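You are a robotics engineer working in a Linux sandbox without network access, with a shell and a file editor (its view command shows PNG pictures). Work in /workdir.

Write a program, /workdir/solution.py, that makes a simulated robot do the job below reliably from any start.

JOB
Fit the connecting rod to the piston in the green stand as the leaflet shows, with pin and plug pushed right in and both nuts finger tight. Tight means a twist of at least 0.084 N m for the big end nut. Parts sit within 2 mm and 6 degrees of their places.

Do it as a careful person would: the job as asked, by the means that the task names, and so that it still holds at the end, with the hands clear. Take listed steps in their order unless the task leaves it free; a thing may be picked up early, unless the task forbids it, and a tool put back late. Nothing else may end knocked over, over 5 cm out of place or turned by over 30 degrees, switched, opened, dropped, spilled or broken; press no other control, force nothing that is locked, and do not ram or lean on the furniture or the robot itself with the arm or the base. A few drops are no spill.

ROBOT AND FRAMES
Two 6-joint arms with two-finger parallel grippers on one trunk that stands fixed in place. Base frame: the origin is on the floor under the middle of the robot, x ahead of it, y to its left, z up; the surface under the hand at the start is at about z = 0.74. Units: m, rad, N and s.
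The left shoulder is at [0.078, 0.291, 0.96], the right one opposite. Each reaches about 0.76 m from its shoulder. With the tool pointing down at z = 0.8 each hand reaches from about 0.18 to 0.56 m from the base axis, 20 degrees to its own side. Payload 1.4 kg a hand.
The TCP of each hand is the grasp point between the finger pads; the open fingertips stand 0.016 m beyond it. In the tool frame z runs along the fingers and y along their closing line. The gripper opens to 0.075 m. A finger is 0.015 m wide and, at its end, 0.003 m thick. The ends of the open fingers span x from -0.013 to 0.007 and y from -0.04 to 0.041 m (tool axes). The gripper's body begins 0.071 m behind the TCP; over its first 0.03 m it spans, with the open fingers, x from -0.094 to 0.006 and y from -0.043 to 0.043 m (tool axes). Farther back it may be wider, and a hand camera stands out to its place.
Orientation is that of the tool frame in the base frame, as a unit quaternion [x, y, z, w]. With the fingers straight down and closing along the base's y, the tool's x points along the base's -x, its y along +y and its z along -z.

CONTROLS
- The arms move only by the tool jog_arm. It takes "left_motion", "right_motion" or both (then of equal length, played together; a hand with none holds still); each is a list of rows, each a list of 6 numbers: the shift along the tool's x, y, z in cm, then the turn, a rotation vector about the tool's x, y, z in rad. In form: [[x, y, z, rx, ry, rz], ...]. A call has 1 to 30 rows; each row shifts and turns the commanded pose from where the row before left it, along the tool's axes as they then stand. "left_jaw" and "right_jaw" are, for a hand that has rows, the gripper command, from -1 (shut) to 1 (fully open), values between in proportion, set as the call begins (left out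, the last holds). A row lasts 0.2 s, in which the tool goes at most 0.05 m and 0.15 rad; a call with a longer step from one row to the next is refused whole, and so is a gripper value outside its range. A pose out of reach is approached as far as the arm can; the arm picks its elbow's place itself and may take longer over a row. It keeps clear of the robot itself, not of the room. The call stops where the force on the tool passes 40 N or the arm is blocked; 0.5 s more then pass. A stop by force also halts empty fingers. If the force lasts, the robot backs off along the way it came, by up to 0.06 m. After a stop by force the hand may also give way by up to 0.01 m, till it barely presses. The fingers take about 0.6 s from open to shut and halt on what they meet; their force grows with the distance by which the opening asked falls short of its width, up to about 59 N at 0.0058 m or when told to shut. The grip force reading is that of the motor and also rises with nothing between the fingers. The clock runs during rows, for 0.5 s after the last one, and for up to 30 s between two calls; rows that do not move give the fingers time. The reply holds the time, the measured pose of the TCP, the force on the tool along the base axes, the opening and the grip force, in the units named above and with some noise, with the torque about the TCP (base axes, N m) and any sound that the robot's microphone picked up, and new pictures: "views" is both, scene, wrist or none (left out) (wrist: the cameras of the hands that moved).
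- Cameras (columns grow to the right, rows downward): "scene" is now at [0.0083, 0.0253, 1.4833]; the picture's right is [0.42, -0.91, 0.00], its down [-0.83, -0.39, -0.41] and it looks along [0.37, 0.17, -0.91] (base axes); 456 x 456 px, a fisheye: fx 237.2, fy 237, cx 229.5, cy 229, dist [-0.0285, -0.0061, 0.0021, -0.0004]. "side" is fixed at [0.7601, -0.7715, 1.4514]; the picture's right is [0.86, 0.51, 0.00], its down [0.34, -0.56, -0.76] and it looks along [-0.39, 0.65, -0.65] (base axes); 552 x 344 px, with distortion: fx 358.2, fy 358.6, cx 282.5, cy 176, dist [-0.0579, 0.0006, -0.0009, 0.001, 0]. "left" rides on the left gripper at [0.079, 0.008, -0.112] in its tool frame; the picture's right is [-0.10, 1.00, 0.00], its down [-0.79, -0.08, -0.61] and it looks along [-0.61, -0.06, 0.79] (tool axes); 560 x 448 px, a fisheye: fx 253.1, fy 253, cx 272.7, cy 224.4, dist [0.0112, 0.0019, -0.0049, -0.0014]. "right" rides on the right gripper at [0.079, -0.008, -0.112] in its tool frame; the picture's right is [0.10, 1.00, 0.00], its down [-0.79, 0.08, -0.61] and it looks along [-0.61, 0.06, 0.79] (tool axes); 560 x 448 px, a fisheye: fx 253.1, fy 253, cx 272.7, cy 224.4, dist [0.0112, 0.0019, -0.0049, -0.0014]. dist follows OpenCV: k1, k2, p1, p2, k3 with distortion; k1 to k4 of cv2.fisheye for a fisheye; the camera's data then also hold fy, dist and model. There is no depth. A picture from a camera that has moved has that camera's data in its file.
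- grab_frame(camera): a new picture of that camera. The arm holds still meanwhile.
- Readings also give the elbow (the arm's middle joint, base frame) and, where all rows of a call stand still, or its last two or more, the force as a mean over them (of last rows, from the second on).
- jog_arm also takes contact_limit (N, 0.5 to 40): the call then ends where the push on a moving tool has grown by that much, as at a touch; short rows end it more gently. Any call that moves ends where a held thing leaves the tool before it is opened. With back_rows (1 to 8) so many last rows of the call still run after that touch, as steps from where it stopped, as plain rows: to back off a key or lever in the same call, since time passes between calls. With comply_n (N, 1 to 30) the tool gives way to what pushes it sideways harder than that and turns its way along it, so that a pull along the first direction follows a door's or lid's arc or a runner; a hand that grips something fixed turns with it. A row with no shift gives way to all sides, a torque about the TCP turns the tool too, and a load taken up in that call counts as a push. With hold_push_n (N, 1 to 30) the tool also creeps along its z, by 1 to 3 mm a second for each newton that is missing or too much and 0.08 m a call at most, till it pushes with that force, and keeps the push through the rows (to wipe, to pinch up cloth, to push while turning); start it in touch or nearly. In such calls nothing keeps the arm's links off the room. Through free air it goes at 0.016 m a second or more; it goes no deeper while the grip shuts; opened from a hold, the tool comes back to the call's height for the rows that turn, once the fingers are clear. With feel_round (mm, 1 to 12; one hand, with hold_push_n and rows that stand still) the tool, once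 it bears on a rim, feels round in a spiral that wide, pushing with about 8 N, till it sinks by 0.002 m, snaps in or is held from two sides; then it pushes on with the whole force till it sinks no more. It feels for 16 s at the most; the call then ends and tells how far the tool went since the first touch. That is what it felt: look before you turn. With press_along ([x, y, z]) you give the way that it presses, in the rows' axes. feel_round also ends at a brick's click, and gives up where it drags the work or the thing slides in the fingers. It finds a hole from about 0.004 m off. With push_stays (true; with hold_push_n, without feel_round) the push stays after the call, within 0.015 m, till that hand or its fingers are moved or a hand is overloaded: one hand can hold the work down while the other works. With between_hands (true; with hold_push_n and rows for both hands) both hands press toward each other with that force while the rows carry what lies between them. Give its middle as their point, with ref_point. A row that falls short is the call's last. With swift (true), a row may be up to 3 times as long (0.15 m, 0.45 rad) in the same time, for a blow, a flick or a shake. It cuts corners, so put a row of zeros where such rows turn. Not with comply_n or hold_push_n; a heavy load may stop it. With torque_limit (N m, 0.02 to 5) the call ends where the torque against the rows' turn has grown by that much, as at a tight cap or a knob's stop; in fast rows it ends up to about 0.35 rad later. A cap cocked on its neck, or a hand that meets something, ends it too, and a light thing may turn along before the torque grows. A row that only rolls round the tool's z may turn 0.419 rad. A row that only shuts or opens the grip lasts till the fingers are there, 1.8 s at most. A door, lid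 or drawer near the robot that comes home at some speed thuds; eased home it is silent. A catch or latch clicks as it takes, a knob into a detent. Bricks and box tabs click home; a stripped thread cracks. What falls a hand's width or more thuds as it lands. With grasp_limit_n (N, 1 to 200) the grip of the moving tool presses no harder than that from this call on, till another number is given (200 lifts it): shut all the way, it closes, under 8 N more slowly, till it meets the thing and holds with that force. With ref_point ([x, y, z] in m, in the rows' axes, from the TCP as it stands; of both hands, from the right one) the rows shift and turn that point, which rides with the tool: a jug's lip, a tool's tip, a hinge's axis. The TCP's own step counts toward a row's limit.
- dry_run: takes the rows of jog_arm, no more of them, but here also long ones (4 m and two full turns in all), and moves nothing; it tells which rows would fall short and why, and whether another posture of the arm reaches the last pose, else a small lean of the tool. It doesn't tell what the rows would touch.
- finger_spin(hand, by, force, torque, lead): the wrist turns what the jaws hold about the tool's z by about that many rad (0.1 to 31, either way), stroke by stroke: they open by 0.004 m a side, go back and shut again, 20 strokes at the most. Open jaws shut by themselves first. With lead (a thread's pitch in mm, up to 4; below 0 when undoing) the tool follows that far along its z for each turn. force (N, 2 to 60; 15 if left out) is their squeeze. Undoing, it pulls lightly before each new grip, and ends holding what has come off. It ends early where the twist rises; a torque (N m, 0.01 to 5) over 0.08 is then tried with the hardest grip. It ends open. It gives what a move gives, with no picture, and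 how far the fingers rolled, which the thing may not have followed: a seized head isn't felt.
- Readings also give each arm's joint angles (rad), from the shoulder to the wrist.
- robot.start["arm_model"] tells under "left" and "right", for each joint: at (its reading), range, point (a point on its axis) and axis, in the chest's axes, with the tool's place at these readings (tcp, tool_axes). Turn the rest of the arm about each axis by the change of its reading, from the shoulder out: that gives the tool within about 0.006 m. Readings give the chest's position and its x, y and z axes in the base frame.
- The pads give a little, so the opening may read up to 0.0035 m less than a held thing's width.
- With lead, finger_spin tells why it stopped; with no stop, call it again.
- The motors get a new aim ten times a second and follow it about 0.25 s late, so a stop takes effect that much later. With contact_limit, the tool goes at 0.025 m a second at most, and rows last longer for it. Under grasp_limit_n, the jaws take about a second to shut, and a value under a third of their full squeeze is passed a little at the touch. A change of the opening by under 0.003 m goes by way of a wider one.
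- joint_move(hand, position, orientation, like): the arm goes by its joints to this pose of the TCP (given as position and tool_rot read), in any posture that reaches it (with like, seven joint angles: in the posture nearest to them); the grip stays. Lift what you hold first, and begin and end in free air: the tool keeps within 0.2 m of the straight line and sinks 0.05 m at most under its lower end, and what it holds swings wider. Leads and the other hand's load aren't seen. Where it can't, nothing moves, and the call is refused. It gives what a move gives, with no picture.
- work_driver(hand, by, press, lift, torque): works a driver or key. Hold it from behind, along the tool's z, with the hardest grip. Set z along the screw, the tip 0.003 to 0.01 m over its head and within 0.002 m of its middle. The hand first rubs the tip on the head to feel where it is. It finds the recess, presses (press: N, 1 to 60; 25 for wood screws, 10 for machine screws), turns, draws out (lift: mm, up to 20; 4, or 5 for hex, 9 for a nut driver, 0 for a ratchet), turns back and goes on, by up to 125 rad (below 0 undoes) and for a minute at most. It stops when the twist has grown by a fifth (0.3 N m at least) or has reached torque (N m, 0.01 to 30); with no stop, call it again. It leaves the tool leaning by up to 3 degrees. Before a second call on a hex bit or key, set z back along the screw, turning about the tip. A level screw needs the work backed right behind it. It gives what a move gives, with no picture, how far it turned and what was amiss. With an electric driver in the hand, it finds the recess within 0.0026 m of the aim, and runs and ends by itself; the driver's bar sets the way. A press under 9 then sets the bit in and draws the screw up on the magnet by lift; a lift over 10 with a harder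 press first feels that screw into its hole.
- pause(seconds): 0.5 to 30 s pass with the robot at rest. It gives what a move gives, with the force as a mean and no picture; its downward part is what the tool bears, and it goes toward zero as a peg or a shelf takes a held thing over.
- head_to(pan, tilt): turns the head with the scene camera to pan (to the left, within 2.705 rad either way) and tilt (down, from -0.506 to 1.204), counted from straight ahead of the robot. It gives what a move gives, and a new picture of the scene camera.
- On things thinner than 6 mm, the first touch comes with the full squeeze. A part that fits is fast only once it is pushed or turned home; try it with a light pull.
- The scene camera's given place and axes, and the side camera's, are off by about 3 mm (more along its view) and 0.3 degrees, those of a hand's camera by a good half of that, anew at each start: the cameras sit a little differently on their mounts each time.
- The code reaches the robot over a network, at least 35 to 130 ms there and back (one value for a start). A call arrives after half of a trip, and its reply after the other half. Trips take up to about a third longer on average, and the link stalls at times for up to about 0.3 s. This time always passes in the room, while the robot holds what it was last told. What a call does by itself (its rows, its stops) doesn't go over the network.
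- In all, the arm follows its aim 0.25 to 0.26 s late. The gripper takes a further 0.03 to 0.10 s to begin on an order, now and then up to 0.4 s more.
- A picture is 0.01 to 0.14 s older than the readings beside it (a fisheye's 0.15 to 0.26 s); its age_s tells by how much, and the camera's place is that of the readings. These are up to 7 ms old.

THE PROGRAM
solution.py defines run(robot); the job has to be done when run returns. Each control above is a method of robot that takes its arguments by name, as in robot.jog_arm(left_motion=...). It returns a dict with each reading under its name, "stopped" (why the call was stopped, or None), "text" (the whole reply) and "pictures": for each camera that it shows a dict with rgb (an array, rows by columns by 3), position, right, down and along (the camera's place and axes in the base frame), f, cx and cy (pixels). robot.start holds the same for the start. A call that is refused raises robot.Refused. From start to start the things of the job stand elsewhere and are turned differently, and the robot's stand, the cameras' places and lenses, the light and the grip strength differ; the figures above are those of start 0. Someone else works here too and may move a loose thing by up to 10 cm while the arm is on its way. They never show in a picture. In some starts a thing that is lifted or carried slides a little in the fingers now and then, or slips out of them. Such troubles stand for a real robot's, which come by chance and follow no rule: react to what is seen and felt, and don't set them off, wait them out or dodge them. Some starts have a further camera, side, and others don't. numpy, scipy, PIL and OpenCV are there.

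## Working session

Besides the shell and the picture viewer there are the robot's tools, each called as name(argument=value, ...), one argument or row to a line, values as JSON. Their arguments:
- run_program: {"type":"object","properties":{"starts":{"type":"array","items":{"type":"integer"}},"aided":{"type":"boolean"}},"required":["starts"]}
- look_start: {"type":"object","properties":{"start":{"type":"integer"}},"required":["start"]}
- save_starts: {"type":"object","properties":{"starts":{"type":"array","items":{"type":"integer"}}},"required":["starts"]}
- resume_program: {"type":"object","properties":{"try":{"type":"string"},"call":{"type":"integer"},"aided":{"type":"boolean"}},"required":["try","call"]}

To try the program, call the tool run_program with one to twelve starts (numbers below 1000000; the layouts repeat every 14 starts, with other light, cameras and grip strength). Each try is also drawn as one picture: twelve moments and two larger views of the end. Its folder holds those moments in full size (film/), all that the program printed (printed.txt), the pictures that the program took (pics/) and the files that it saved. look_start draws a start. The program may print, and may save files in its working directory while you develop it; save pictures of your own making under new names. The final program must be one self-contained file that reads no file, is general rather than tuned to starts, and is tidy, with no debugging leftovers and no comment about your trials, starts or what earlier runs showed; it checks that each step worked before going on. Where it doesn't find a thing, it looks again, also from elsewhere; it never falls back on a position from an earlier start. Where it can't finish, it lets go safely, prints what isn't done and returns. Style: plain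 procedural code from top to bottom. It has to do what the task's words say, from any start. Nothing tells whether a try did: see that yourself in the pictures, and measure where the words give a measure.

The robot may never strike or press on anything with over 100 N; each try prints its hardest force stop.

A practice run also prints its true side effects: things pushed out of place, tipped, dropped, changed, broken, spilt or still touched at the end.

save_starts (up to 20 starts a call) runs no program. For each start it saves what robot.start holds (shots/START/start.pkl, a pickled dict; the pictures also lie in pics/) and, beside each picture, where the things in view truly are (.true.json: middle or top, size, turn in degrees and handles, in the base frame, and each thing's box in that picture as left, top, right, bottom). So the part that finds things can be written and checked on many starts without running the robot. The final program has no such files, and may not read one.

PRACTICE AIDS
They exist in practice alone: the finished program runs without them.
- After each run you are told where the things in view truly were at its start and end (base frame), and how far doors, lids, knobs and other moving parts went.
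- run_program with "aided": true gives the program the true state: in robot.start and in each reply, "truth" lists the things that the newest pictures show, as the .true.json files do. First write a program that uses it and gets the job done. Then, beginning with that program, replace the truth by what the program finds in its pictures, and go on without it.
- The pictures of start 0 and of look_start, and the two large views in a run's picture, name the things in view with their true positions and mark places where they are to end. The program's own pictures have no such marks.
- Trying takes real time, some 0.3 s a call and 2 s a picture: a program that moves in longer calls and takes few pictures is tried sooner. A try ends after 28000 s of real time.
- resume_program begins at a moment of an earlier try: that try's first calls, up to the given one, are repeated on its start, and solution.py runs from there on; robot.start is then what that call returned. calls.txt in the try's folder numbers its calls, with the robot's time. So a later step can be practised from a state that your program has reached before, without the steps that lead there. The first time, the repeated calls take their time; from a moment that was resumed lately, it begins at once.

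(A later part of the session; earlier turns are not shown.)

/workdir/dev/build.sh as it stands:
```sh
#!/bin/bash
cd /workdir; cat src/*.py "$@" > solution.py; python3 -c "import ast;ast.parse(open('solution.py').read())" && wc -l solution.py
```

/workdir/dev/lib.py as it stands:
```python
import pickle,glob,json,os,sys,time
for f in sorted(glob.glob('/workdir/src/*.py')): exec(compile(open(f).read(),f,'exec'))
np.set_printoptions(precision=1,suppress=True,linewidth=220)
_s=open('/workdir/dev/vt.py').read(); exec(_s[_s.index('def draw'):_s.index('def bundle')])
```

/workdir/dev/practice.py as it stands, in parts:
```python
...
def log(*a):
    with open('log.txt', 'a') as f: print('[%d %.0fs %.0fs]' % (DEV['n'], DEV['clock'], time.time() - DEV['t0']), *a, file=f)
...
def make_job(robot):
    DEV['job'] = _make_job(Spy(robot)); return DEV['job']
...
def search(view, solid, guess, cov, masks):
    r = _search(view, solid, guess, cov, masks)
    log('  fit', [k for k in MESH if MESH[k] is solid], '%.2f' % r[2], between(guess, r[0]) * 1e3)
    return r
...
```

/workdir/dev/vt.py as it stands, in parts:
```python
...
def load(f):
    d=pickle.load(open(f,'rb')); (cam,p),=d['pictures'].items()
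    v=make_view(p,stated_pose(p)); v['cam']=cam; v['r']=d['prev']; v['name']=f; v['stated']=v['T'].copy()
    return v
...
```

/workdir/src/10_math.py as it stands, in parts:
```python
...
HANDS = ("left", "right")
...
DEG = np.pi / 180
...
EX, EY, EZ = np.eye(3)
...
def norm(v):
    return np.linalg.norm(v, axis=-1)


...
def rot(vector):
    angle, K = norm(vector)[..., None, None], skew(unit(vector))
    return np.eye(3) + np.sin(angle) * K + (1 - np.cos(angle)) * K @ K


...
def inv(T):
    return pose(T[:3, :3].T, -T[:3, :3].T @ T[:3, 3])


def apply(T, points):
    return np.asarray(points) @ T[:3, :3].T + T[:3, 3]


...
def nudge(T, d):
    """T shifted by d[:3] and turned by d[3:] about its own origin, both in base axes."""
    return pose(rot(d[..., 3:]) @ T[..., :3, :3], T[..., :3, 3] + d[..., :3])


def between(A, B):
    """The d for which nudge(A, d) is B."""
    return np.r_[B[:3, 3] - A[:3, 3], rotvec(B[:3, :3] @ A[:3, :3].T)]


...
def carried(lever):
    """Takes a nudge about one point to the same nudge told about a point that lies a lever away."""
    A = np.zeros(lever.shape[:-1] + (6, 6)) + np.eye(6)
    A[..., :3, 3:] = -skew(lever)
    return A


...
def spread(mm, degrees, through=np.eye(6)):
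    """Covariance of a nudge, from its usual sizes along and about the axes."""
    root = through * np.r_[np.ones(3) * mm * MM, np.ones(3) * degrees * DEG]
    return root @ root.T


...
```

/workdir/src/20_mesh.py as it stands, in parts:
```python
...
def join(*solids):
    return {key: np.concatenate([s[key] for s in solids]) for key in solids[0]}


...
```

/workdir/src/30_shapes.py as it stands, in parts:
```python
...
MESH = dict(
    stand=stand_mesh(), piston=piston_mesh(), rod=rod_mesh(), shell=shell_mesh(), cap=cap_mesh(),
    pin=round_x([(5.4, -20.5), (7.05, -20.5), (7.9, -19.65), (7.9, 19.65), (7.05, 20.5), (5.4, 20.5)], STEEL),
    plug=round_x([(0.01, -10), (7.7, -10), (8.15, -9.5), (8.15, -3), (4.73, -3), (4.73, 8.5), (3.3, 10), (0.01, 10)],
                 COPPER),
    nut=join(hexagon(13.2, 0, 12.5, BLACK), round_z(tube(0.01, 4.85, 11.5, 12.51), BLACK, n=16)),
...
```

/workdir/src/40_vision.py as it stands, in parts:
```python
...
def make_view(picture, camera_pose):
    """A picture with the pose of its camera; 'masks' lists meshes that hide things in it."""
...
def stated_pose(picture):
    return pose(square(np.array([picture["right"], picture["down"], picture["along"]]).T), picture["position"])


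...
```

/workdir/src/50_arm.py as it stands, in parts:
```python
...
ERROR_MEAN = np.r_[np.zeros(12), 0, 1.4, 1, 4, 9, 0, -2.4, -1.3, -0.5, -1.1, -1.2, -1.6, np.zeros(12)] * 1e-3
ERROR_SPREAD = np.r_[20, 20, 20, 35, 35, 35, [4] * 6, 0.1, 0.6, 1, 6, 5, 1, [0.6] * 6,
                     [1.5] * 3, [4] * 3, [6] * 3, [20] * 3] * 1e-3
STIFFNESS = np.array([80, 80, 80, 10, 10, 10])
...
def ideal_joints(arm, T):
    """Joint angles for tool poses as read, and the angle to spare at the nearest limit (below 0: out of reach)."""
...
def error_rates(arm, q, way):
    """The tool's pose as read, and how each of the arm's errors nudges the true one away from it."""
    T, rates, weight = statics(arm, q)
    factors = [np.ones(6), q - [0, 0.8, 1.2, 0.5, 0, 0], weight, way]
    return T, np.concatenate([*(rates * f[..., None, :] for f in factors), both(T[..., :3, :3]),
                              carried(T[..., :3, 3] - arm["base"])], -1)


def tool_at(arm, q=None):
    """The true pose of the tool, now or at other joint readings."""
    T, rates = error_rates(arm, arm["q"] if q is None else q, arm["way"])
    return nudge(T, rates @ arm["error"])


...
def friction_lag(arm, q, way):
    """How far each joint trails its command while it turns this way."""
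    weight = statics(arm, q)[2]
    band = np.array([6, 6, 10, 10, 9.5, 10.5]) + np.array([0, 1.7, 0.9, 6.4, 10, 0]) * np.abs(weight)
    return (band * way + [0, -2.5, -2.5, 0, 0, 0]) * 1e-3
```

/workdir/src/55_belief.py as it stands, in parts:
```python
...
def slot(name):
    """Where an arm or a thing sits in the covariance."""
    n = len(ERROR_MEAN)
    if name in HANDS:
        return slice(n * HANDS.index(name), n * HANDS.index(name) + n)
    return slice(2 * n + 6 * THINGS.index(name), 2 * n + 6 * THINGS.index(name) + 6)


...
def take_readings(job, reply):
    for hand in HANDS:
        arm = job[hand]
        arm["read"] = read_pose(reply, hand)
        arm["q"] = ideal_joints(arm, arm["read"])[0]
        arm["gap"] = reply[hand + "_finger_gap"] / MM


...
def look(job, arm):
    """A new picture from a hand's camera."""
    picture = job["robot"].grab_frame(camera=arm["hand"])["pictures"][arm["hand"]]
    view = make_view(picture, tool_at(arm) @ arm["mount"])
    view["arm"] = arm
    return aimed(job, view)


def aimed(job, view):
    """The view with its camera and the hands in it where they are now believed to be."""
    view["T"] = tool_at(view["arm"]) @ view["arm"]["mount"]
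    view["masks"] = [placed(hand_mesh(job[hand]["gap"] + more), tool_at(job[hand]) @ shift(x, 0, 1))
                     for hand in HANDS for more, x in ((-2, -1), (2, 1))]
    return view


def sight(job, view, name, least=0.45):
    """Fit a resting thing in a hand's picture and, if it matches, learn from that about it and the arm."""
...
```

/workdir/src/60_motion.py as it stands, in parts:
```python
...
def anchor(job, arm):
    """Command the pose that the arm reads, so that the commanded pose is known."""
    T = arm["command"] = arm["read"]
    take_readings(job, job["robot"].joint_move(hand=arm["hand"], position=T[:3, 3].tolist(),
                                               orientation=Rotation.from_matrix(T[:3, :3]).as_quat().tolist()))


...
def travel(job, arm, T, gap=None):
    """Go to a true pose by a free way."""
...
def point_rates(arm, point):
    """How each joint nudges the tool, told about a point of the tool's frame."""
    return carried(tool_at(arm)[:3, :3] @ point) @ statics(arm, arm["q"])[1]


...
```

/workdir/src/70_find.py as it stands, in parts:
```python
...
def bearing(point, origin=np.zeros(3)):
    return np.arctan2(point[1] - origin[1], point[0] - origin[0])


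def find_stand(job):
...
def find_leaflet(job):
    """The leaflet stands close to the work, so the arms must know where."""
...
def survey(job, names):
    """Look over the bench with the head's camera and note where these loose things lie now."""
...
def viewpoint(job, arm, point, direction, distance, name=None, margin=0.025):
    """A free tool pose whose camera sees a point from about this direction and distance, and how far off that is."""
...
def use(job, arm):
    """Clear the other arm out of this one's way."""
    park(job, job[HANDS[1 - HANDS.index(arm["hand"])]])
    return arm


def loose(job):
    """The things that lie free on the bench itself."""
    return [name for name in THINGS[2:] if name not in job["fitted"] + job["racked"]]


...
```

View /workdir/v/a.png

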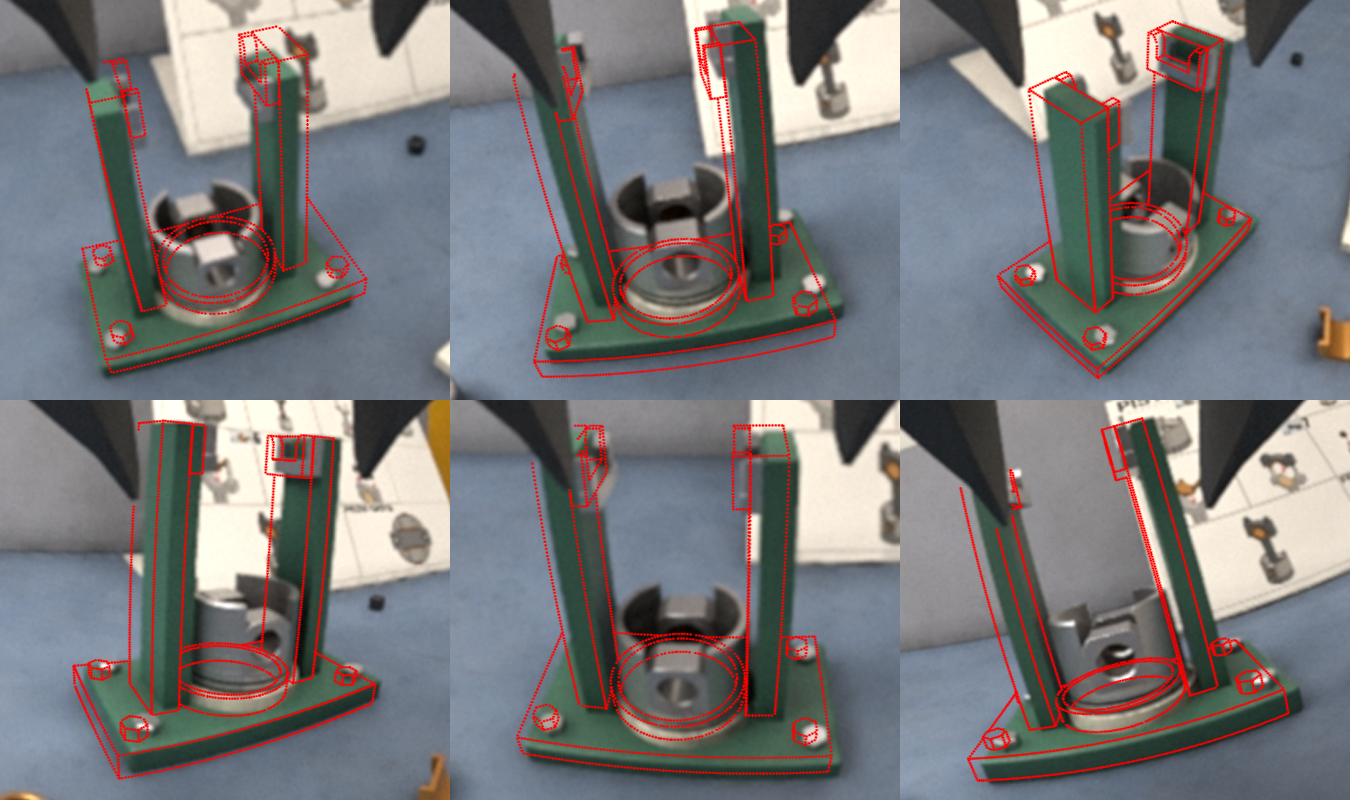

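```bash
cd /workdir; cat > dev/t7.py <<'EOF'
exec(open('/workdir/dev/lib.py').read())
for d in sys.argv[1:]:
  m0={}
  for f in sorted(glob.glob(f'runs/{d}/p*.pkl')):
    P=pickle.load(open(f,'rb')); job=P['job']
    hand=[h for h in P['pictures']][0]
    if hand=='scene': continue
    pic=P['pictures'][hand]; arm=job[hand]
    m0.setdefault(hand,arm['mount'])
    print(f[-9:],hand,pic['age_s'],between(arm['read'], stated_pose(pic)@inv(m0[hand]))*1e3, arm['way'], arm['q'])
EOF
python3 dev/t7.py 009_start0 | head -24; head -30 runs/009_start0/calls.txt | cut -c1-200
```

```text
p0012.pkl left 0.244 [ 0.5  0.8  0.1  3.1 -1.  -2.7] [ 1. -1.  1. -1.  1.  1.] [ 1.   0.   1.5  1.4  0.  -0. ]
p0014.pkl left 0.237 [ 0.6  0.5  0.   2.2 -1.6 -1. ] [ 1. -1.  1. -1.  1.  1.] [ 1.   0.   1.5  1.3  0.  -0. ]
p0016.pkl left 0.221 [-0.1 -0.2  0.2 -2.7 -2.  -0.3] [-1.  1. -1. -1. -1. -1.] [-0.6  0.6  1.   1.1 -0.2 -0.3]
p0018.pkl left 0.228 [ 0.6 -0.4  0.8 -0.9 -2.9 -0.2] [-1.  1. -1. -1. -1. -1.] [-0.7  0.9  0.8  1.  -0.5 -0.5]
p0020.pkl left 0.224 [-0.6 -0.4 -0.  -2.1  0.3 -1.3] [ 1.  1. -1. -1. -1.  1.] [-0.5  0.9  0.6  1.2  0.2  0.2]
p0022.pkl left 0.243 [ 0.4 -0.7  0.7 -1.3 -1.9 -3.1] [-1.  1. -1. -1. -1.  1.] [-0.5  0.5  1.7 -0.   0.1 -0.1]
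p0024.pkl left 0.22 [ 0.5 -0.  -0.1  1.6 -2.4 -0.4] [-1.  1. -1. -1. -1. -1.] [-0.7  0.9  0.6  1.2 -0.4 -0.7]
p0026.pkl left 0.222 [ 0.7 -0.5  0.2  0.7 -1.7 -4.4] [ 1.  1. -1. -1.  1. -1.] [-0.8  0.8  1.3  0.3 -0.9 -0.4]
p0028.pkl left 0.23 [-0.6 -0.1 -0.  -1.2  1.4 -2.5] [ 1.  1. -1.  1.  1.  1.] [-0.6  0.9  0.5  1.3 -0.1  0.2]
p0030.pkl left 0.249 [ 0.4 -0.4  0.3 -1.7 -1.4 -3.6] [-1. -1.  1. -1. -1. -1.] [-0.7  0.6  1.5  0.3 -0.4 -0.1]
p0033.pkl right 0.168 [-0.1 -0.   0.  -0.4  3.  -0.3] [-1. -1.  1. -1. -1.  1.] [-1.   0.   1.5  1.3 -0.   0. ]
p0035.pkl right 0.161 [-0.1  0.  -0.1 -0.3  4.  -0.4] [-1. -1.  1. -1. -1.  1.] [-1.   0.   1.5  1.3 -0.   0. ]
p0037.pkl right 0.178 [ 0.2  0.1  0.1 -0.7 -0.  -0.7] [ 1.  1. -1. -1.  1.  1.] [0.7 0.6 0.9 1.1 0.2 0.2]
p0039.pkl right 0.179 [ 0.4  0.4  0.9  3.3 -3.1 -0.6] [-1. -1.  1. -1. -1. -1.] [ 0.5  0.5  1.3  0.7 -0.2 -0.1]
p0041.pkl right 0.161 [-0.3 -0.1  0.2 -1.4  3.3 -1.9] [ 1.  1. -1.  1.  1.  1.] [0.6 0.9 0.4 1.4 0.2 1. ]
p0043.pkl right 0.174 [ 0.4 -0.2  0.4 -1.4  0.1 -3.1] [ 1.   1.  -1.  -0.5  1.  -1. ] [0.9 0.9 0.9 0.7 0.9 0.4]
p0045.pkl right 0.192 [-0.3  0.1 -0.2  1.8 -0.9  1.3] [-1.  1. -1.  1. -1. -1.] [ 0.5  0.8  0.7  1.1 -0.1 -0.3]
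p0047.pkl right 0.178 [ 0.5  0.9  1.   0.9 -3.6 -0.9] [-1.  1. -1. -1. -1. -1.] [ 0.3  0.6  1.6 -0.  -0.6 -0.1]
p0049.pkl right 0.16 [ 0.2  0.   0.  -0.2  0.3  0.5] [-1.  1. -1. -1. -1. -1.] [0.6 0.9 0.6 1.2 0.1 0.3]
p0051.pkl right 0.17 [ 0.6  0.   0.4  0.3 -0.1 -1.4] [ 1.  1. -1. -1. -1. -1.] [0.6 0.5 1.6 0.1 0.2 0.3]
p0053.pkl right 0.179 [-0.4 -0.2  0.  -0.9 -0.8  0.2] [ 1.  1. -1.  1. -1. -1.] [ 0.8  1.   0.7  1.1 -0.1 -0. ]
p0055.pkl right 0.18 [ 0.4  0.2  0.1  1.1 -1.8 -3.5] [ 1. -1.  1. -1.  1.  1.] [0.9 0.9 1.  0.7 0.3 0.6]
p0057.pkl right 0.161 [-0.3 -0.   0.4  0.  -1.6  2.3] [-1.  1. -1.  1. -1. -1.] [ 0.8  1.1  0.5  1.3 -0.2 -0.1]
p0063.pkl right 0.166 [-0.2 -0.2  0.5  4.2  0.1 -0.8] [-0.5  1.  -1.  -1.  -0.8 -1. ] [ 0.7  0.9  0.7  1.3 -0.4 -1.8]
1 0.8 s joint_move
2 1.5 s joint_move
3 6.1 s jog_arm
4 8.8 s jog_arm
5 10.2 s head_to
6 10.2 s grab_frame
7 12.2 s head_to
8 12.3 s grab_frame
9 14.5 s head_to
10 14.6 s grab_frame
11 17.0 s jog_arm
12 17.1 s grab_frame
13 18.6 s jog_arm
14 18.7 s grab_frame
15 23.8 s jog_arm
16 23.8 s grab_frame
17 26.1 s jog_arm
18 26.1 s grab_frame
19 29.0 s jog_arm
20 29.1 s grab_frame
21 33.3 s jog_arm
22 33.4 s grab_frame
23 38.4 s jog_arm
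24 38.5 s grab_frame
25 41.8 s jog_arm
26 41.8 s grab_frame
27 45.2 s jog_arm
28 45.2 s grab_frame
29 48.6 s jog_arm
30 48.6 s grab_frame
```

```bash
cd /workdir; cat > dev/x3.py <<'EOF'
import traceback
def run(robot):
  try:
    job = make_job(robot)
    for h in HANDS: anchor(job, job[h])
    find_stand(job); find_leaflet(job); survey(job, loose(job))
    stand = job['at']['stand']; centre = apply(stand, [0, 0, 0.075]); rnd = np.random.default_rng(1)
    for h in HANDS:
        arm = use(job, job[h])
        plan = [(0, 45, 0.28), (25, 30, 0.22), (-30, 50, 0.22), (-25, 15, 0.21), (30, 55, 0.2), (35, 15, 0.2), (0, 65, 0.22), (0, 20, 0.19)]
        plan += [(rnd.uniform(-35, 35), rnd.uniform(5, 65), rnd.uniform(0.17, 0.3)) for _ in range(10)]
        for k, (aside, down, distance) in enumerate(plan):
            heading = (bearing(centre, arm["base"]) + bearing(stand[:3, 0])) / 2 + aside * DEG
            T, _ = viewpoint(job, arm, centre, rot(EZ * heading) @ rot(EY * down * DEG) @ EX, distance, "stand", 0.03 if k else 0.05)
            if T is None: continue
            travel(job, arm, T)
            if k < 5: look(job, arm)
            take_readings(job, job['robot'].pause(seconds=1.0))
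            v = look(job, arm)
            job['cov'][slot(h), slot(h)] += np.diag(ERROR_SPREAD ** 2) * 0.03
            sight(job, v, 'stand')
  except Exception: log(traceback.format_exc())
EOF
dev/build.sh dev/practice.py dev/x3.py
```

```text
1471 solution.py
```

run_program(
  starts=[0,10],
  aided=true,
)

```text
start 0: the program ran to its end; ended at 205 s after 129 calls; force stops 0; side effects: none; picture: runs/010_start0/film.png
truly, at the start (base frame, m): connecting rod middle [0.432, 0.104, 0.749], turned -76.0 degrees; gudgeon pin middle [0.45, -0.119, 0.758], turned -76.0 degrees; pin plug middle [0.462, -0.163, 0.758], turned -76.0 degrees; bearing shell middle [0.437, -0.025, 0.75], turned 27.0 degrees; rod cap middle [0.402, 0.307, 0.752], turned -13.0 degrees; big end nut middle [0.645, -0.196, 0.746], turned 20.0 degrees; big end nut middle [0.617, -0.313, 0.746], turned 2.0 degrees; engine piston middle [0.57, 0.0, 0.781], turned -90.0 degrees; pin block middle [0.462, -0.167, 0.747], turned -76.0 degrees
truly, at the end (base frame, m): connecting rod middle [0.432, 0.104, 0.749], turned -76.0 degrees; gudgeon pin middle [0.45, -0.119, 0.758], turned -76.0 degrees; pin plug middle [0.462, -0.163, 0.758], turned -76.0 degrees; bearing shell middle [0.437, -0.025, 0.75], turned 27.0 degrees; rod cap middle [0.402, 0.307, 0.752], turned -13.0 degrees; big end nut middle [0.645, -0.196, 0.746], turned 20.0 degrees; big end nut middle [0.617, -0.313, 0.746], turned 2.0 degrees; engine piston middle [0.57, 0.0, 0.781], turned -90.0 degrees; pin block middle [0.462, -0.167, 0.747], turned -76.0 degrees; leaflet middle [0.798, -0.243, 0.873], turned -93.0 degrees

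start 10: the program ran to its end; ended at 201 s after 129 calls; force stops 0; side effects: none; picture: runs/010_start10/film.png
truly, at the start (base frame, m): connecting rod middle [0.459, 0.091, 0.749], turned -107.0 degrees; gudgeon pin middle [0.407, -0.115, 0.758], turned -79.0 degrees; pin plug middle [0.418, -0.159, 0.758], turned -79.0 degrees; bearing shell middle [0.539, -0.11, 0.75], turned -47.0 degrees; rod cap middle [0.54, 0.319, 0.752], turned -155.0 degrees; big end nut middle [0.62, -0.187, 0.746], turned 132.0 degrees; big end nut middle [0.556, -0.237, 0.746], turned -108.0 degrees; pin block middle [0.417, -0.163, 0.747], turned -79.0 degrees; engine piston middle [0.62, -0.05, 0.781], turned -90.0 degrees
truly, at the end (base frame, m): connecting rod middle [0.459, 0.091, 0.749], turned -107.0 degrees; gudgeon pin middle [0.407, -0.115, 0.758], turned -79.0 degrees; pin plug middle [0.418, -0.159, 0.758], turned -79.0 degrees; bearing shell middle [0.539, -0.11, 0.75], turned -47.0 degrees; rod cap middle [0.54, 0.319, 0.752], turned -155.0 degrees; big end nut middle [0.62, -0.187, 0.746], turned 132.0 degrees; big end nut middle [0.556, -0.237, 0.746], turned -108.0 degrees; engine piston middle [0.62, -0.05, 0.781], turned -90.0 degrees; pin block middle [0.417, -0.163, 0.747], turned -79.0 degrees; leaflet middle [0.814, -0.388, 0.873], turned -77.0 degrees
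```

```bash
cd /workdir; cat > dev/t8.py <<'EOF'
exec(open('/workdir/dev/lib.py').read())
out={}
for d in sys.argv[1:]:
  L=[]; last=None
  for f in sorted(glob.glob(f'runs/{d}/p*.pkl')):
    P=pickle.load(open(f,'rb')); job=P['job']
    hand=[h for h in P['pictures']][0]
    if hand=='scene': continue
    pic=P['pictures'][hand]; arm=job[hand]
    v=make_view(pic,None); v['arm']=arm; aimed(job,v)
    first=not any(l['hand']==hand and l['n']<int(f[-8:-4])-2 for l in L)
    T,info,sc=search(v,join(MESH['stand'],MESH['piston']),job['at']['stand'],spread(20,4) if first else spread(6,1.5),[])
    cam=inv(T)@v['T']
    rec=dict(hand=hand,n=int(f[-8:-4]),cam=cam,info=info,T=T,score=sc,q=arm['q'],way=arm['way'],stated=stated_pose(pic),arm=arm,stand=job['at']['stand'])
    s=''
    if L and L[-1]['n']==rec['n']-2: s='settle '+str(between(L[-1]['T'],T)*1e3)+str((rec['q']-L[-1]['q'])*1e3); L.pop()
    L.append(rec)
    print(f[-9:],hand,'%.2f'%sc,between(job['at']['stand'],T)*1e3,s)
  out[d]=L
pickle.dump(out,open('dev/cal2.pkl','wb'))
EOF
python3 dev/t8.py 010_start0 010_start10 | awk 'NR<=46 || /settle/'
```

```text
p0012.pkl left 0.75 [  2.9   2.6 -14.3  33.2  33.9   3.8] 
p0014.pkl left 0.74 [  0.4   2.7 -16.1  34.1  39.4   1.3] settle [-2.5  0.1 -1.8  0.9  5.5 -2.5][ 0.6  0.8 -2.   1.2 -0.3 -1.4]
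p0016.pkl left 0.76 [  4.   -1.5   6.1   3.  -12.6   8.4] settle [  3.5  -4.1  22.1 -30.9 -52.2   6.9][-174.6  294.4  -64.3 -241.5 -515.2  -15.4]
p0018.pkl left 0.77 [-0.8 -2.4  2.6  3.3  4.7  2.3] settle [-4.8 -1.  -3.5  0.2 17.4 -6.1][-0.3  3.  -6.5  2.2 -6.9 -1.7]
p0020.pkl left 0.71 [ -4.8  -4.2  -0.6  -3.3   5.9 -12.5] settle [ -4.   -1.7  -3.2  -6.6   1.2 -14.7][ 368.1   10.1 -350.9  446.6  930.4  584. ]
p0022.pkl left 0.72 [-1.2 -1.4 -0.9  3.5  0.1 -1.8] settle [ 3.6  2.8 -0.3  6.7 -5.8 10.7][-0.5  2.8 -4.2  5.8  2.9  3.1]
p0024.pkl left 0.77 [  1.8  -2.1   3.   -1.6 -12.7  -0.9] settle [  3.   -0.8   3.9  -5.1 -12.8   0.9][   78.8  -384.3  1218.9 -1398.8   154.6  -282.4]
p0026.pkl left 0.78 [ 0.6 -1.7  1.9 -1.1 -7.2 -0.9] settle [-1.3  0.4 -1.1  0.5  5.5 -0. ][ 0.5  0.5 -0.2 -3.   2.9  1.1]
p0028.pkl left 0.73 [ 0.5  2.  -0.5 -2.7  7.1  5.4] settle [-0.   3.7 -2.4 -1.7 14.4  6.3][ -330.1   395.9 -1165.1  1344.4  -799.8  -691.6]
p0030.pkl left 0.74 [-0.   1.1 -0.6 -4.8  7.6  4.1] settle [-0.6 -0.9 -0.1 -2.1  0.4 -1.2][-0.3 -1.7  3.3 -3.1 -1.3  0.4]
p0033.pkl left 0.74 [0.9 1.1 0.3 1.  4.  0.3] 
p0036.pkl left 0.72 [-0.7 -1.9 -0.7  1.6  0.7 -1.2] 
p0039.pkl left 0.75 [ 0.2  2.1 -0.5  3.5  2.4  2.4] 
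p0042.pkl left 0.74 [ 1.1 -0.3  0.3  0.4 -3.6  1.9] 
p0045.pkl left 0.79 [-1.1 -0.6  0.1 -0.9  1.8 -2.1] 
p0048.pkl left 0.76 [ 0.5  0.3 -0.1  0.3  1.5 -1.5] 
p0051.pkl left 0.72 [-1.  -0.4 -0.6  0.9  1.8 -1. ] 
p0054.pkl left 0.72 [ 0.2  0.2  0.2 -1.1  0.7  2.4] 
p0057.pkl left 0.76 [ 0.7  0.   0.4 -1.2 -3.8  3.4] 
p0060.pkl left 0.78 [-0.3 -0.4 -0.1  0.6  0.3 -2.8] 
p0063.pkl left 0.75 [-0.5 -0.1 -0.2  1.  -0.5  0. ] 
p0066.pkl left 0.76 [ 0.8  0.   0.3 -2.9  2.8  0.1] 
p0069.pkl left 0.79 [ 0.6 -0.1 -0.9  1.3 -0.   1.8] 
p0072.pkl right 0.71 [ 7.   1.2  0.2 28.6 -3.6 34.2] 
p0074.pkl right 0.73 [ 5.7  2.4  0.  30.8 -1.6 38.9] settle [-1.3  1.2 -0.2  2.1  2.   4.7][-0.6 -0.2 -2.  -0.1  1.2  0.8]
p0076.pkl right 0.70 [-1.   6.8  4.8  8.3 -7.  16. ] settle [ -6.7   4.4   4.8 -22.4  -5.5 -22.9][-258.4  -20.6  369.6 -563.4 -523.  -465.7]
p0078.pkl right 0.69 [-3.9  3.9  1.   1.5  7.   8. ] settle [-2.9 -3.  -3.9 -6.9 14.  -8. ][ 0.  -0.3 -2.9 -1.5 -5.7 -3.9]
p0080.pkl right 0.71 [ 1.  -2.  -2.  -6.  -5.1 -5.3] settle [  5.   -5.9  -3.   -7.5 -12.1 -13.3][  295.    483.5 -1118.2  1045.6   731.7  1010.3]
p0082.pkl right 0.71 [ 1.6 -0.5 -2.2 -4.1 -5.6 -1.5] settle [ 0.5  1.5 -0.2  1.9 -0.5  3.8][ -0.1  11.4 -28.3  22.7   2.7   8.4]
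p0084.pkl right 0.75 [-4.1  0.8  0.3  4.9 -0.7  4.3] settle [-5.7  1.4  2.6  8.9  4.9  5.8][ 178.4 -235.3  836.  -892.4  465.6 -307.8]
p0086.pkl right 0.75 [-3.9  1.2  1.7  6.7 -1.7  4.8] settle [ 0.3  0.3  1.3  1.9 -1.   0.5][-0.   0.4 -1.1  0.7 -0.  -0. ]
p0088.pkl right 0.68 [ 1.2  1.3 -0.9 -0.1 -0.   2.3] settle [ 5.   0.1 -2.5 -6.8  1.6 -2.5][ -324.1   197.9  -820.6   882.8  -971.8 -1132.1]
p0090.pkl right 0.69 [ 0.4  0.7 -1.6 -1.6  2.2  2.4] settle [-0.8 -0.6 -0.7 -1.5  2.2  0.2][ 0.3  1.3 -2.8  1.4  0.1  0.3]
p0093.pkl right 0.71 [ 3.3 -2.8  2.1 -1.2 -5.7 -3.2] 
p0096.pkl right 0.69 [-0.8  1.2 -0.6  1.5 -0.1  1.9] 
p0099.pkl right 0.73 [-0.2  1.2  1.   2.1 -0.  -3. ] 
p0102.pkl right 0.70 [ 0.6 -0.  -0.6  2.9 -1.5 -2.1] 
p0105.pkl right 0.72 [-1.  -0.1 -0.5 -0.7  4.5  3.6] 
p0108.pkl right 0.70 [ 0.5 -0.8  0.5 -1.9 -1.2 -0.2] 
p0111.pkl right 0.71 [ 0.9 -1.   0.  -2.3  0.  -1.2] 
p0114.pkl right 0.71 [-0.5  1.5  0.4  3.9  3.7  0.8] 
p0117.pkl right 0.70 [-0.2 -0.1 -0.6 -0.4  0.5  1.9] 
p0120.pkl right 0.71 [-0.2 -0.3  0.3 -1.   0.3  2.1] 
p0123.pkl right 0.73 [-0.4  0.3  0.   1.2  1.6 -1.1] 
p0126.pkl right 0.71 [ 0.4  0.6 -1.3  1.9 -6.8 -2.8] 
p0129.pkl right 0.69 [-1.3  1.2  0.2 -1.4  0.7  6.6] 
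p0014.pkl left 0.81 [-11.    2.1 -20.  -33.1  69.8  61.4] settle [-1.   0.  -0.3  1.4  0.8 -4.8][ 0.  -0.5  1.6 -1.2 -3.8 -3. ]
p0016.pkl left 0.79 [ 1.8 -3.4  0.9 -1.2 -2.9 -6.5] settle [ 12.8  -5.5  21.   31.8 -72.8 -67.8][ -94.6   52.8  255.4 -375.3 -322.1   73.5]
p0018.pkl left 0.79 [-0.7 -2.8 -0.6  0.5  2.8 -7.5] settle [-2.5  0.6 -1.5  1.7  5.7 -1. ][-0.7 -1.2  3.9 -6.9 -6.   0.4]
p0020.pkl left 0.82 [-2.4 -2.2  0.7 -2.6  3.2 -8.2] settle [-1.7  0.5  1.3 -3.2  0.4 -0.7][ 213.3 -137.3   65.7  101.3  636.2  673.1]
p0022.pkl left 0.81 [-0.6 -1.4  1.  -1.9  0.6  0.1] settle [ 1.7  0.8  0.4  0.7 -2.6  8.3][-0.4 -1.3  2.2 -0.9  3.6  5.1]
p0024.pkl left 0.82 [ 2.2 -0.8  3.6  1.2 -8.5 -6.4] settle [ 2.8  0.6  2.5  3.1 -9.2 -6.5][  -44.7  -160.6   880.9 -1206.1   -78.1   -45.8]
p0026.pkl left 0.81 [ 0.4  0.5  1.1  4.9 -2.  -5.9] settle [-1.7  1.3 -2.4  3.8  6.5  0.5][-0.2 -0.1 -0.2 -6.4 -0.5 -1.7]
p0028.pkl left 0.80 [-0.1  2.4 -0.5  3.   0.9  6.5] settle [-0.5  1.9 -1.6 -1.9  2.9 12.4][ -180.5   409.7 -1195.6  1288.9  -567.7  -548.2]
p0030.pkl left 0.80 [-0.2  0.7 -1.5  0.4  2.8  0.7] settle [-0.1 -1.7 -1.  -2.6  1.9 -5.8][ 0.1  0.9 -4.   5.  -2.8 -3.8]
p0074.pkl right 0.70 [-15.6 -15.9 -25.5  24.5  87.6 -90.3] settle [-0.4  1.  -0.2  0.5  1.3  3.5][-0.2 -0.3  0.2 -1.   2.4 -1. ]
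p0076.pkl right 0.74 [ 4.7  6.3  2.3  5.3 -1.6  3.9] settle [ 20.3  22.1  27.8 -19.1 -89.5  94. ][-102.7  -61.2  425.1 -480.1 -194.2 -532.3]
p0078.pkl right 0.72 [ 1.4  4.8 -0.8  3.3 10.6  0.2] settle [-3.4 -1.5 -3.1 -2.  12.2 -3.7][-1.  -2.1 -1.5 -2.5 -4.5 -6.6]
p0080.pkl right 0.70 [ 1.  -0.   1.7 -6.3 -7.1 -9.6] settle [ -0.3  -4.8   2.5  -9.7 -17.7  -9.7][  80.   357.7 -717.4  558.8  303.   956.2]
p0082.pkl right 0.70 [  2.8   1.3   2.5  -5.1 -11.5  -0.2] settle [ 1.7  1.3  0.8  1.1 -4.4  9.4][-0.   0.2 -0.5  3.8  2.   6.1]
p0084.pkl right 0.73 [  2.8   2.6   1.9  18.6 -16.2   8.9] settle [ 0.   1.3 -0.6 23.7 -4.6  9.2][ 170.8 -184.2  800.4 -998.5  469.2  -70.5]
p0086.pkl right 0.72 [  1.3   1.8   0.4  15.8 -11.8  10.9] settle [-1.5 -0.8 -1.5 -2.9  4.4  2. ][ 0.6  0.2 -0.7 -1.1  1.2 -0.8]
p0088.pkl right 0.72 [ -2.8  -3.2  -1.8 -11.5   9.1  -0.9] settle [ -4.   -5.   -2.2 -27.3  20.8 -11.8][-197.9   57.7 -593.3  847.9 -661.7 -770.2]
p0090.pkl right 0.70 [ -2.8  -3.1  -1.8 -11.    8.8  -1.5] settle [-0.1  0.1  0.   0.5 -0.3 -0.7][-0.1  0.5 -0.9  0.4 -0.  -0.1]
```

```bash
cd /workdir; sed -i "s/if L and L\[-1\]\['n'\]==rec\['n'\]-2:/if L and np.abs(L[-1]['q']-rec['q']).max()<0.04:/" dev/t8.py; python3 dev/t8.py 010_start0 010_start10 >/dev/null; cat > dev/t9.py <<'EOF'
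exec(open('/workdir/dev/lib.py').read())
out=pickle.load(open('dev/cal2.pkl','rb'))
P=pickle.load(open('runs/010_start0/p0014.pkl','rb')); print({k:v for k,v in P['pictures']['left'].items() if k!='rgb'})
def solve(L,spreadv,meanv=ERROR_MEAN,noise=(0.35,0.11)):
    e=meanv.copy()
    for it in range(3):
        A=np.diag(1/spreadv**2); b=A@(meanv-e); res=[]; Js=[]; Ws=[]
        for r in L:
            arm=r['arm']; T,rates=error_rates(arm,r['q'],r['way']); cam=nudge(T,rates@e)@arm['mount']
            found=cam@inv(r['cam']); c=carried(r['stand'][:3,3]-T[:3,3]); H=-c@rates
            d=between(r['stand'],found); W=np.linalg.inv(np.linalg.inv(r['info'])+spread(*noise,c))
            A=A+H.T@W@H; b=b+H.T@W@d; res.append(d); Js.append(H); Ws.append(W)
        e=e+np.linalg.solve(A,b)
    C=np.linalg.inv(A)
    loo=[np.linalg.solve(np.eye(6)-H@C@H.T@W,d) for H,W,d in zip(Js,Ws,res)]
    at=[np.linalg.solve(carried(r['stand'][:3,3]-tool_at(r['arm'],r['q'])[:3,3]),d) for r,d in zip(L,loo)]
    return e,np.array(at),np.sqrt(np.diag(C))
if __name__=='__main__':
  for d,LL in out.items():
    for h in HANDS:
        L=[r for r in LL if r['hand']==h and r['score']>0.6]
        e,res,sd=solve(L,ERROR_SPREAD)
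        print(d,h,len(L),'loo rms',np.sqrt((res**2).mean(0))*1e3)
        print((e*1e3).reshape(6,6))
EOF
python3 dev/t9.py
```

```text
{'position': array([0.4, 0.1, 1. ]), 'right': array([0.3, 0.9, 0.1]), 'down': array([ 0.3, -0.2,  0.9]), 'along': array([ 0.9, -0.3, -0.3]), 'f': 253.1, 'cx': 272.7, 'cy': 224.4, 'fy': 253.0, 'dist': array([ 0.,  0., -0., -0.]), 'model': 'fisheye', 'age_s': 0.248}
010_start0 left 18 loo rms [0.6 0.6 0.3 1.6 2.  2. ]
[[ -0.8   8.3  -8.1 -22.6  17.  -19.2]
 [  5.1   0.1   3.5   0.8   0.6  -0.3]
 [  0.    1.4   0.4   7.2   8.6   0. ]
 [ -2.2  -1.1  -0.5  -0.5  -1.5  -1.6]
 [  0.4   1.2  -1.4   1.3  -4.7  -0.6]
 [ -9.5  15.1   0.1   5.  -25.3  -0.8]]
010_start0 right 18 loo rms [0.7 0.8 0.6 1.3 2.5 2.3]
[[ -5.5   6.5 -10.2  36.3  27.8  21.5]
 [  2.1  -0.2   4.    1.4   0.6  -1.1]
 [  0.    1.3   0.2   8.4   9.1   0. ]
 [ -2.3  -1.3  -0.   -0.7  -2.3  -1.4]
 [  2.9   0.3   1.9   1.3   2.4   0.2]
 [ -4.   15.2   0.1  -4.5 -15.1  -5.5]]
010_start10 left 18 loo rms [0.6 0.9 0.4 1.1 1.4 2.9]
[[-13.4  -4.    2.7 -25.5 -31.1  52.9]
 [  3.5   0.4   2.4  -1.3   3.   -1.7]
 [  0.    1.2   0.6   1.8   7.7   0. ]
 [ -2.2  -1.3  -0.3  -0.7  -1.1  -1.2]
 [  1.7   0.5   0.6  -5.2   2.6   0.5]
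 [ -0.1   8.3   0.5   1.2 -19.2 -13.4]]
010_start10 right 18 loo rms [0.7 0.9 0.4 1.3 1.9 1.7]
[[ -11.   -10.2   -7.3  -56.2  -14.1 -120.3]
 [   3.1    1.5    4.2   -0.6    1.6    0.7]
 [   0.     1.5    0.7    5.    10.4   -0. ]
 [  -2.2   -1.    -0.4   -0.4   -1.9   -1. ]
 [  -0.3    1.7   -0.     0.8   -2.3   -2.1]
 [ -21.1   13.8    2.8   -7.4   -5.9  -11. ]]
```

```bash
cd /workdir; cat > dev/t10.py <<'EOF'
exec(open('/workdir/dev/lib.py').read())
for f in ['p0062','p0076','p0104','p0107','p0085','p0056']:
    job=pickle.load(open(f'runs/009_start10/{f}.pkl','rb'))['job']; arm=job['left']
    qc=ideal_joints(arm,arm['command'])[0]; lag=friction_lag(arm,arm['q'],arm['way'])
    s=''
    if arm['holds']:
        p=apply(arm['grip'],[0,0,0.07]); s=np.array([0,0,1,0,0,0])@point_rates(arm,p)/STIFFNESS*1e3
    print(f,arm['holds'],(qc-arm['q']-lag)*1e3,arm['way'],s)
for k in MESH:
    m=MESH[k]; t=m['tri']; vol=(np.linalg.norm(np.cross(t[:,1]-t[:,0],t[:,2]-t[:,0]),axis=1)/2*m['sign']*(m['normal']*t[:,0]).sum(1)).sum()/3
    print(k, vol*7850*9.81)
EOF
python3 dev/t10.py
```

```text
p0062 rod [ -0.6 -26.   -0.6  -1.6  -3.6  -1.9] [-1. -1. -1.  1. -1. -1.] [ 0.  -5.3 -2.8 -0.   1.1 -0.2]
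p0076 rod [ -1.5 -17.3  -3.5  18.   -0.   -0.2] [ 1.  -1.  -1.   1.  -0.6  0.3] [ 0.  -4.2 -1.9  5.9  1.  -0.2]
p0104 rod [ -2.4 -12.6  -1.2   4.1 -21.7  -1.5] [-0. -1. -1.  1.  1. -1.] [ 0.  -3.9 -2.   1.5 -6.9 -0. ]
p0107 rod [  2.1  -5.3 -16.3 -26.8 -11.1  -3.8] [ 1.  1. -1. -1. -1.  1.] [  0.   -7.9  -5.1 -18.   -4.5  -0.2]
p0085 None [-1.9 -3.7  2.1 -5.5 -3.8  4.1] [-1. -1.  1. -1. -1.  1.] 
p0056 None [  1.6  -8.7  11.8 -16.   -0.6   3.1] [-1. -1.  1. -1. -1.  1.] 
stand 22.5540676944685
piston 9.44559980748844
rod 2.7183724955477726
shell 0.2875773439314851
cap 1.8197415645919504
pin 0.323423205454659
plug 0.1781567730681893
nut 0.15085476317136026
block 5.536219921703996
leaflet 48.25891669499715
```

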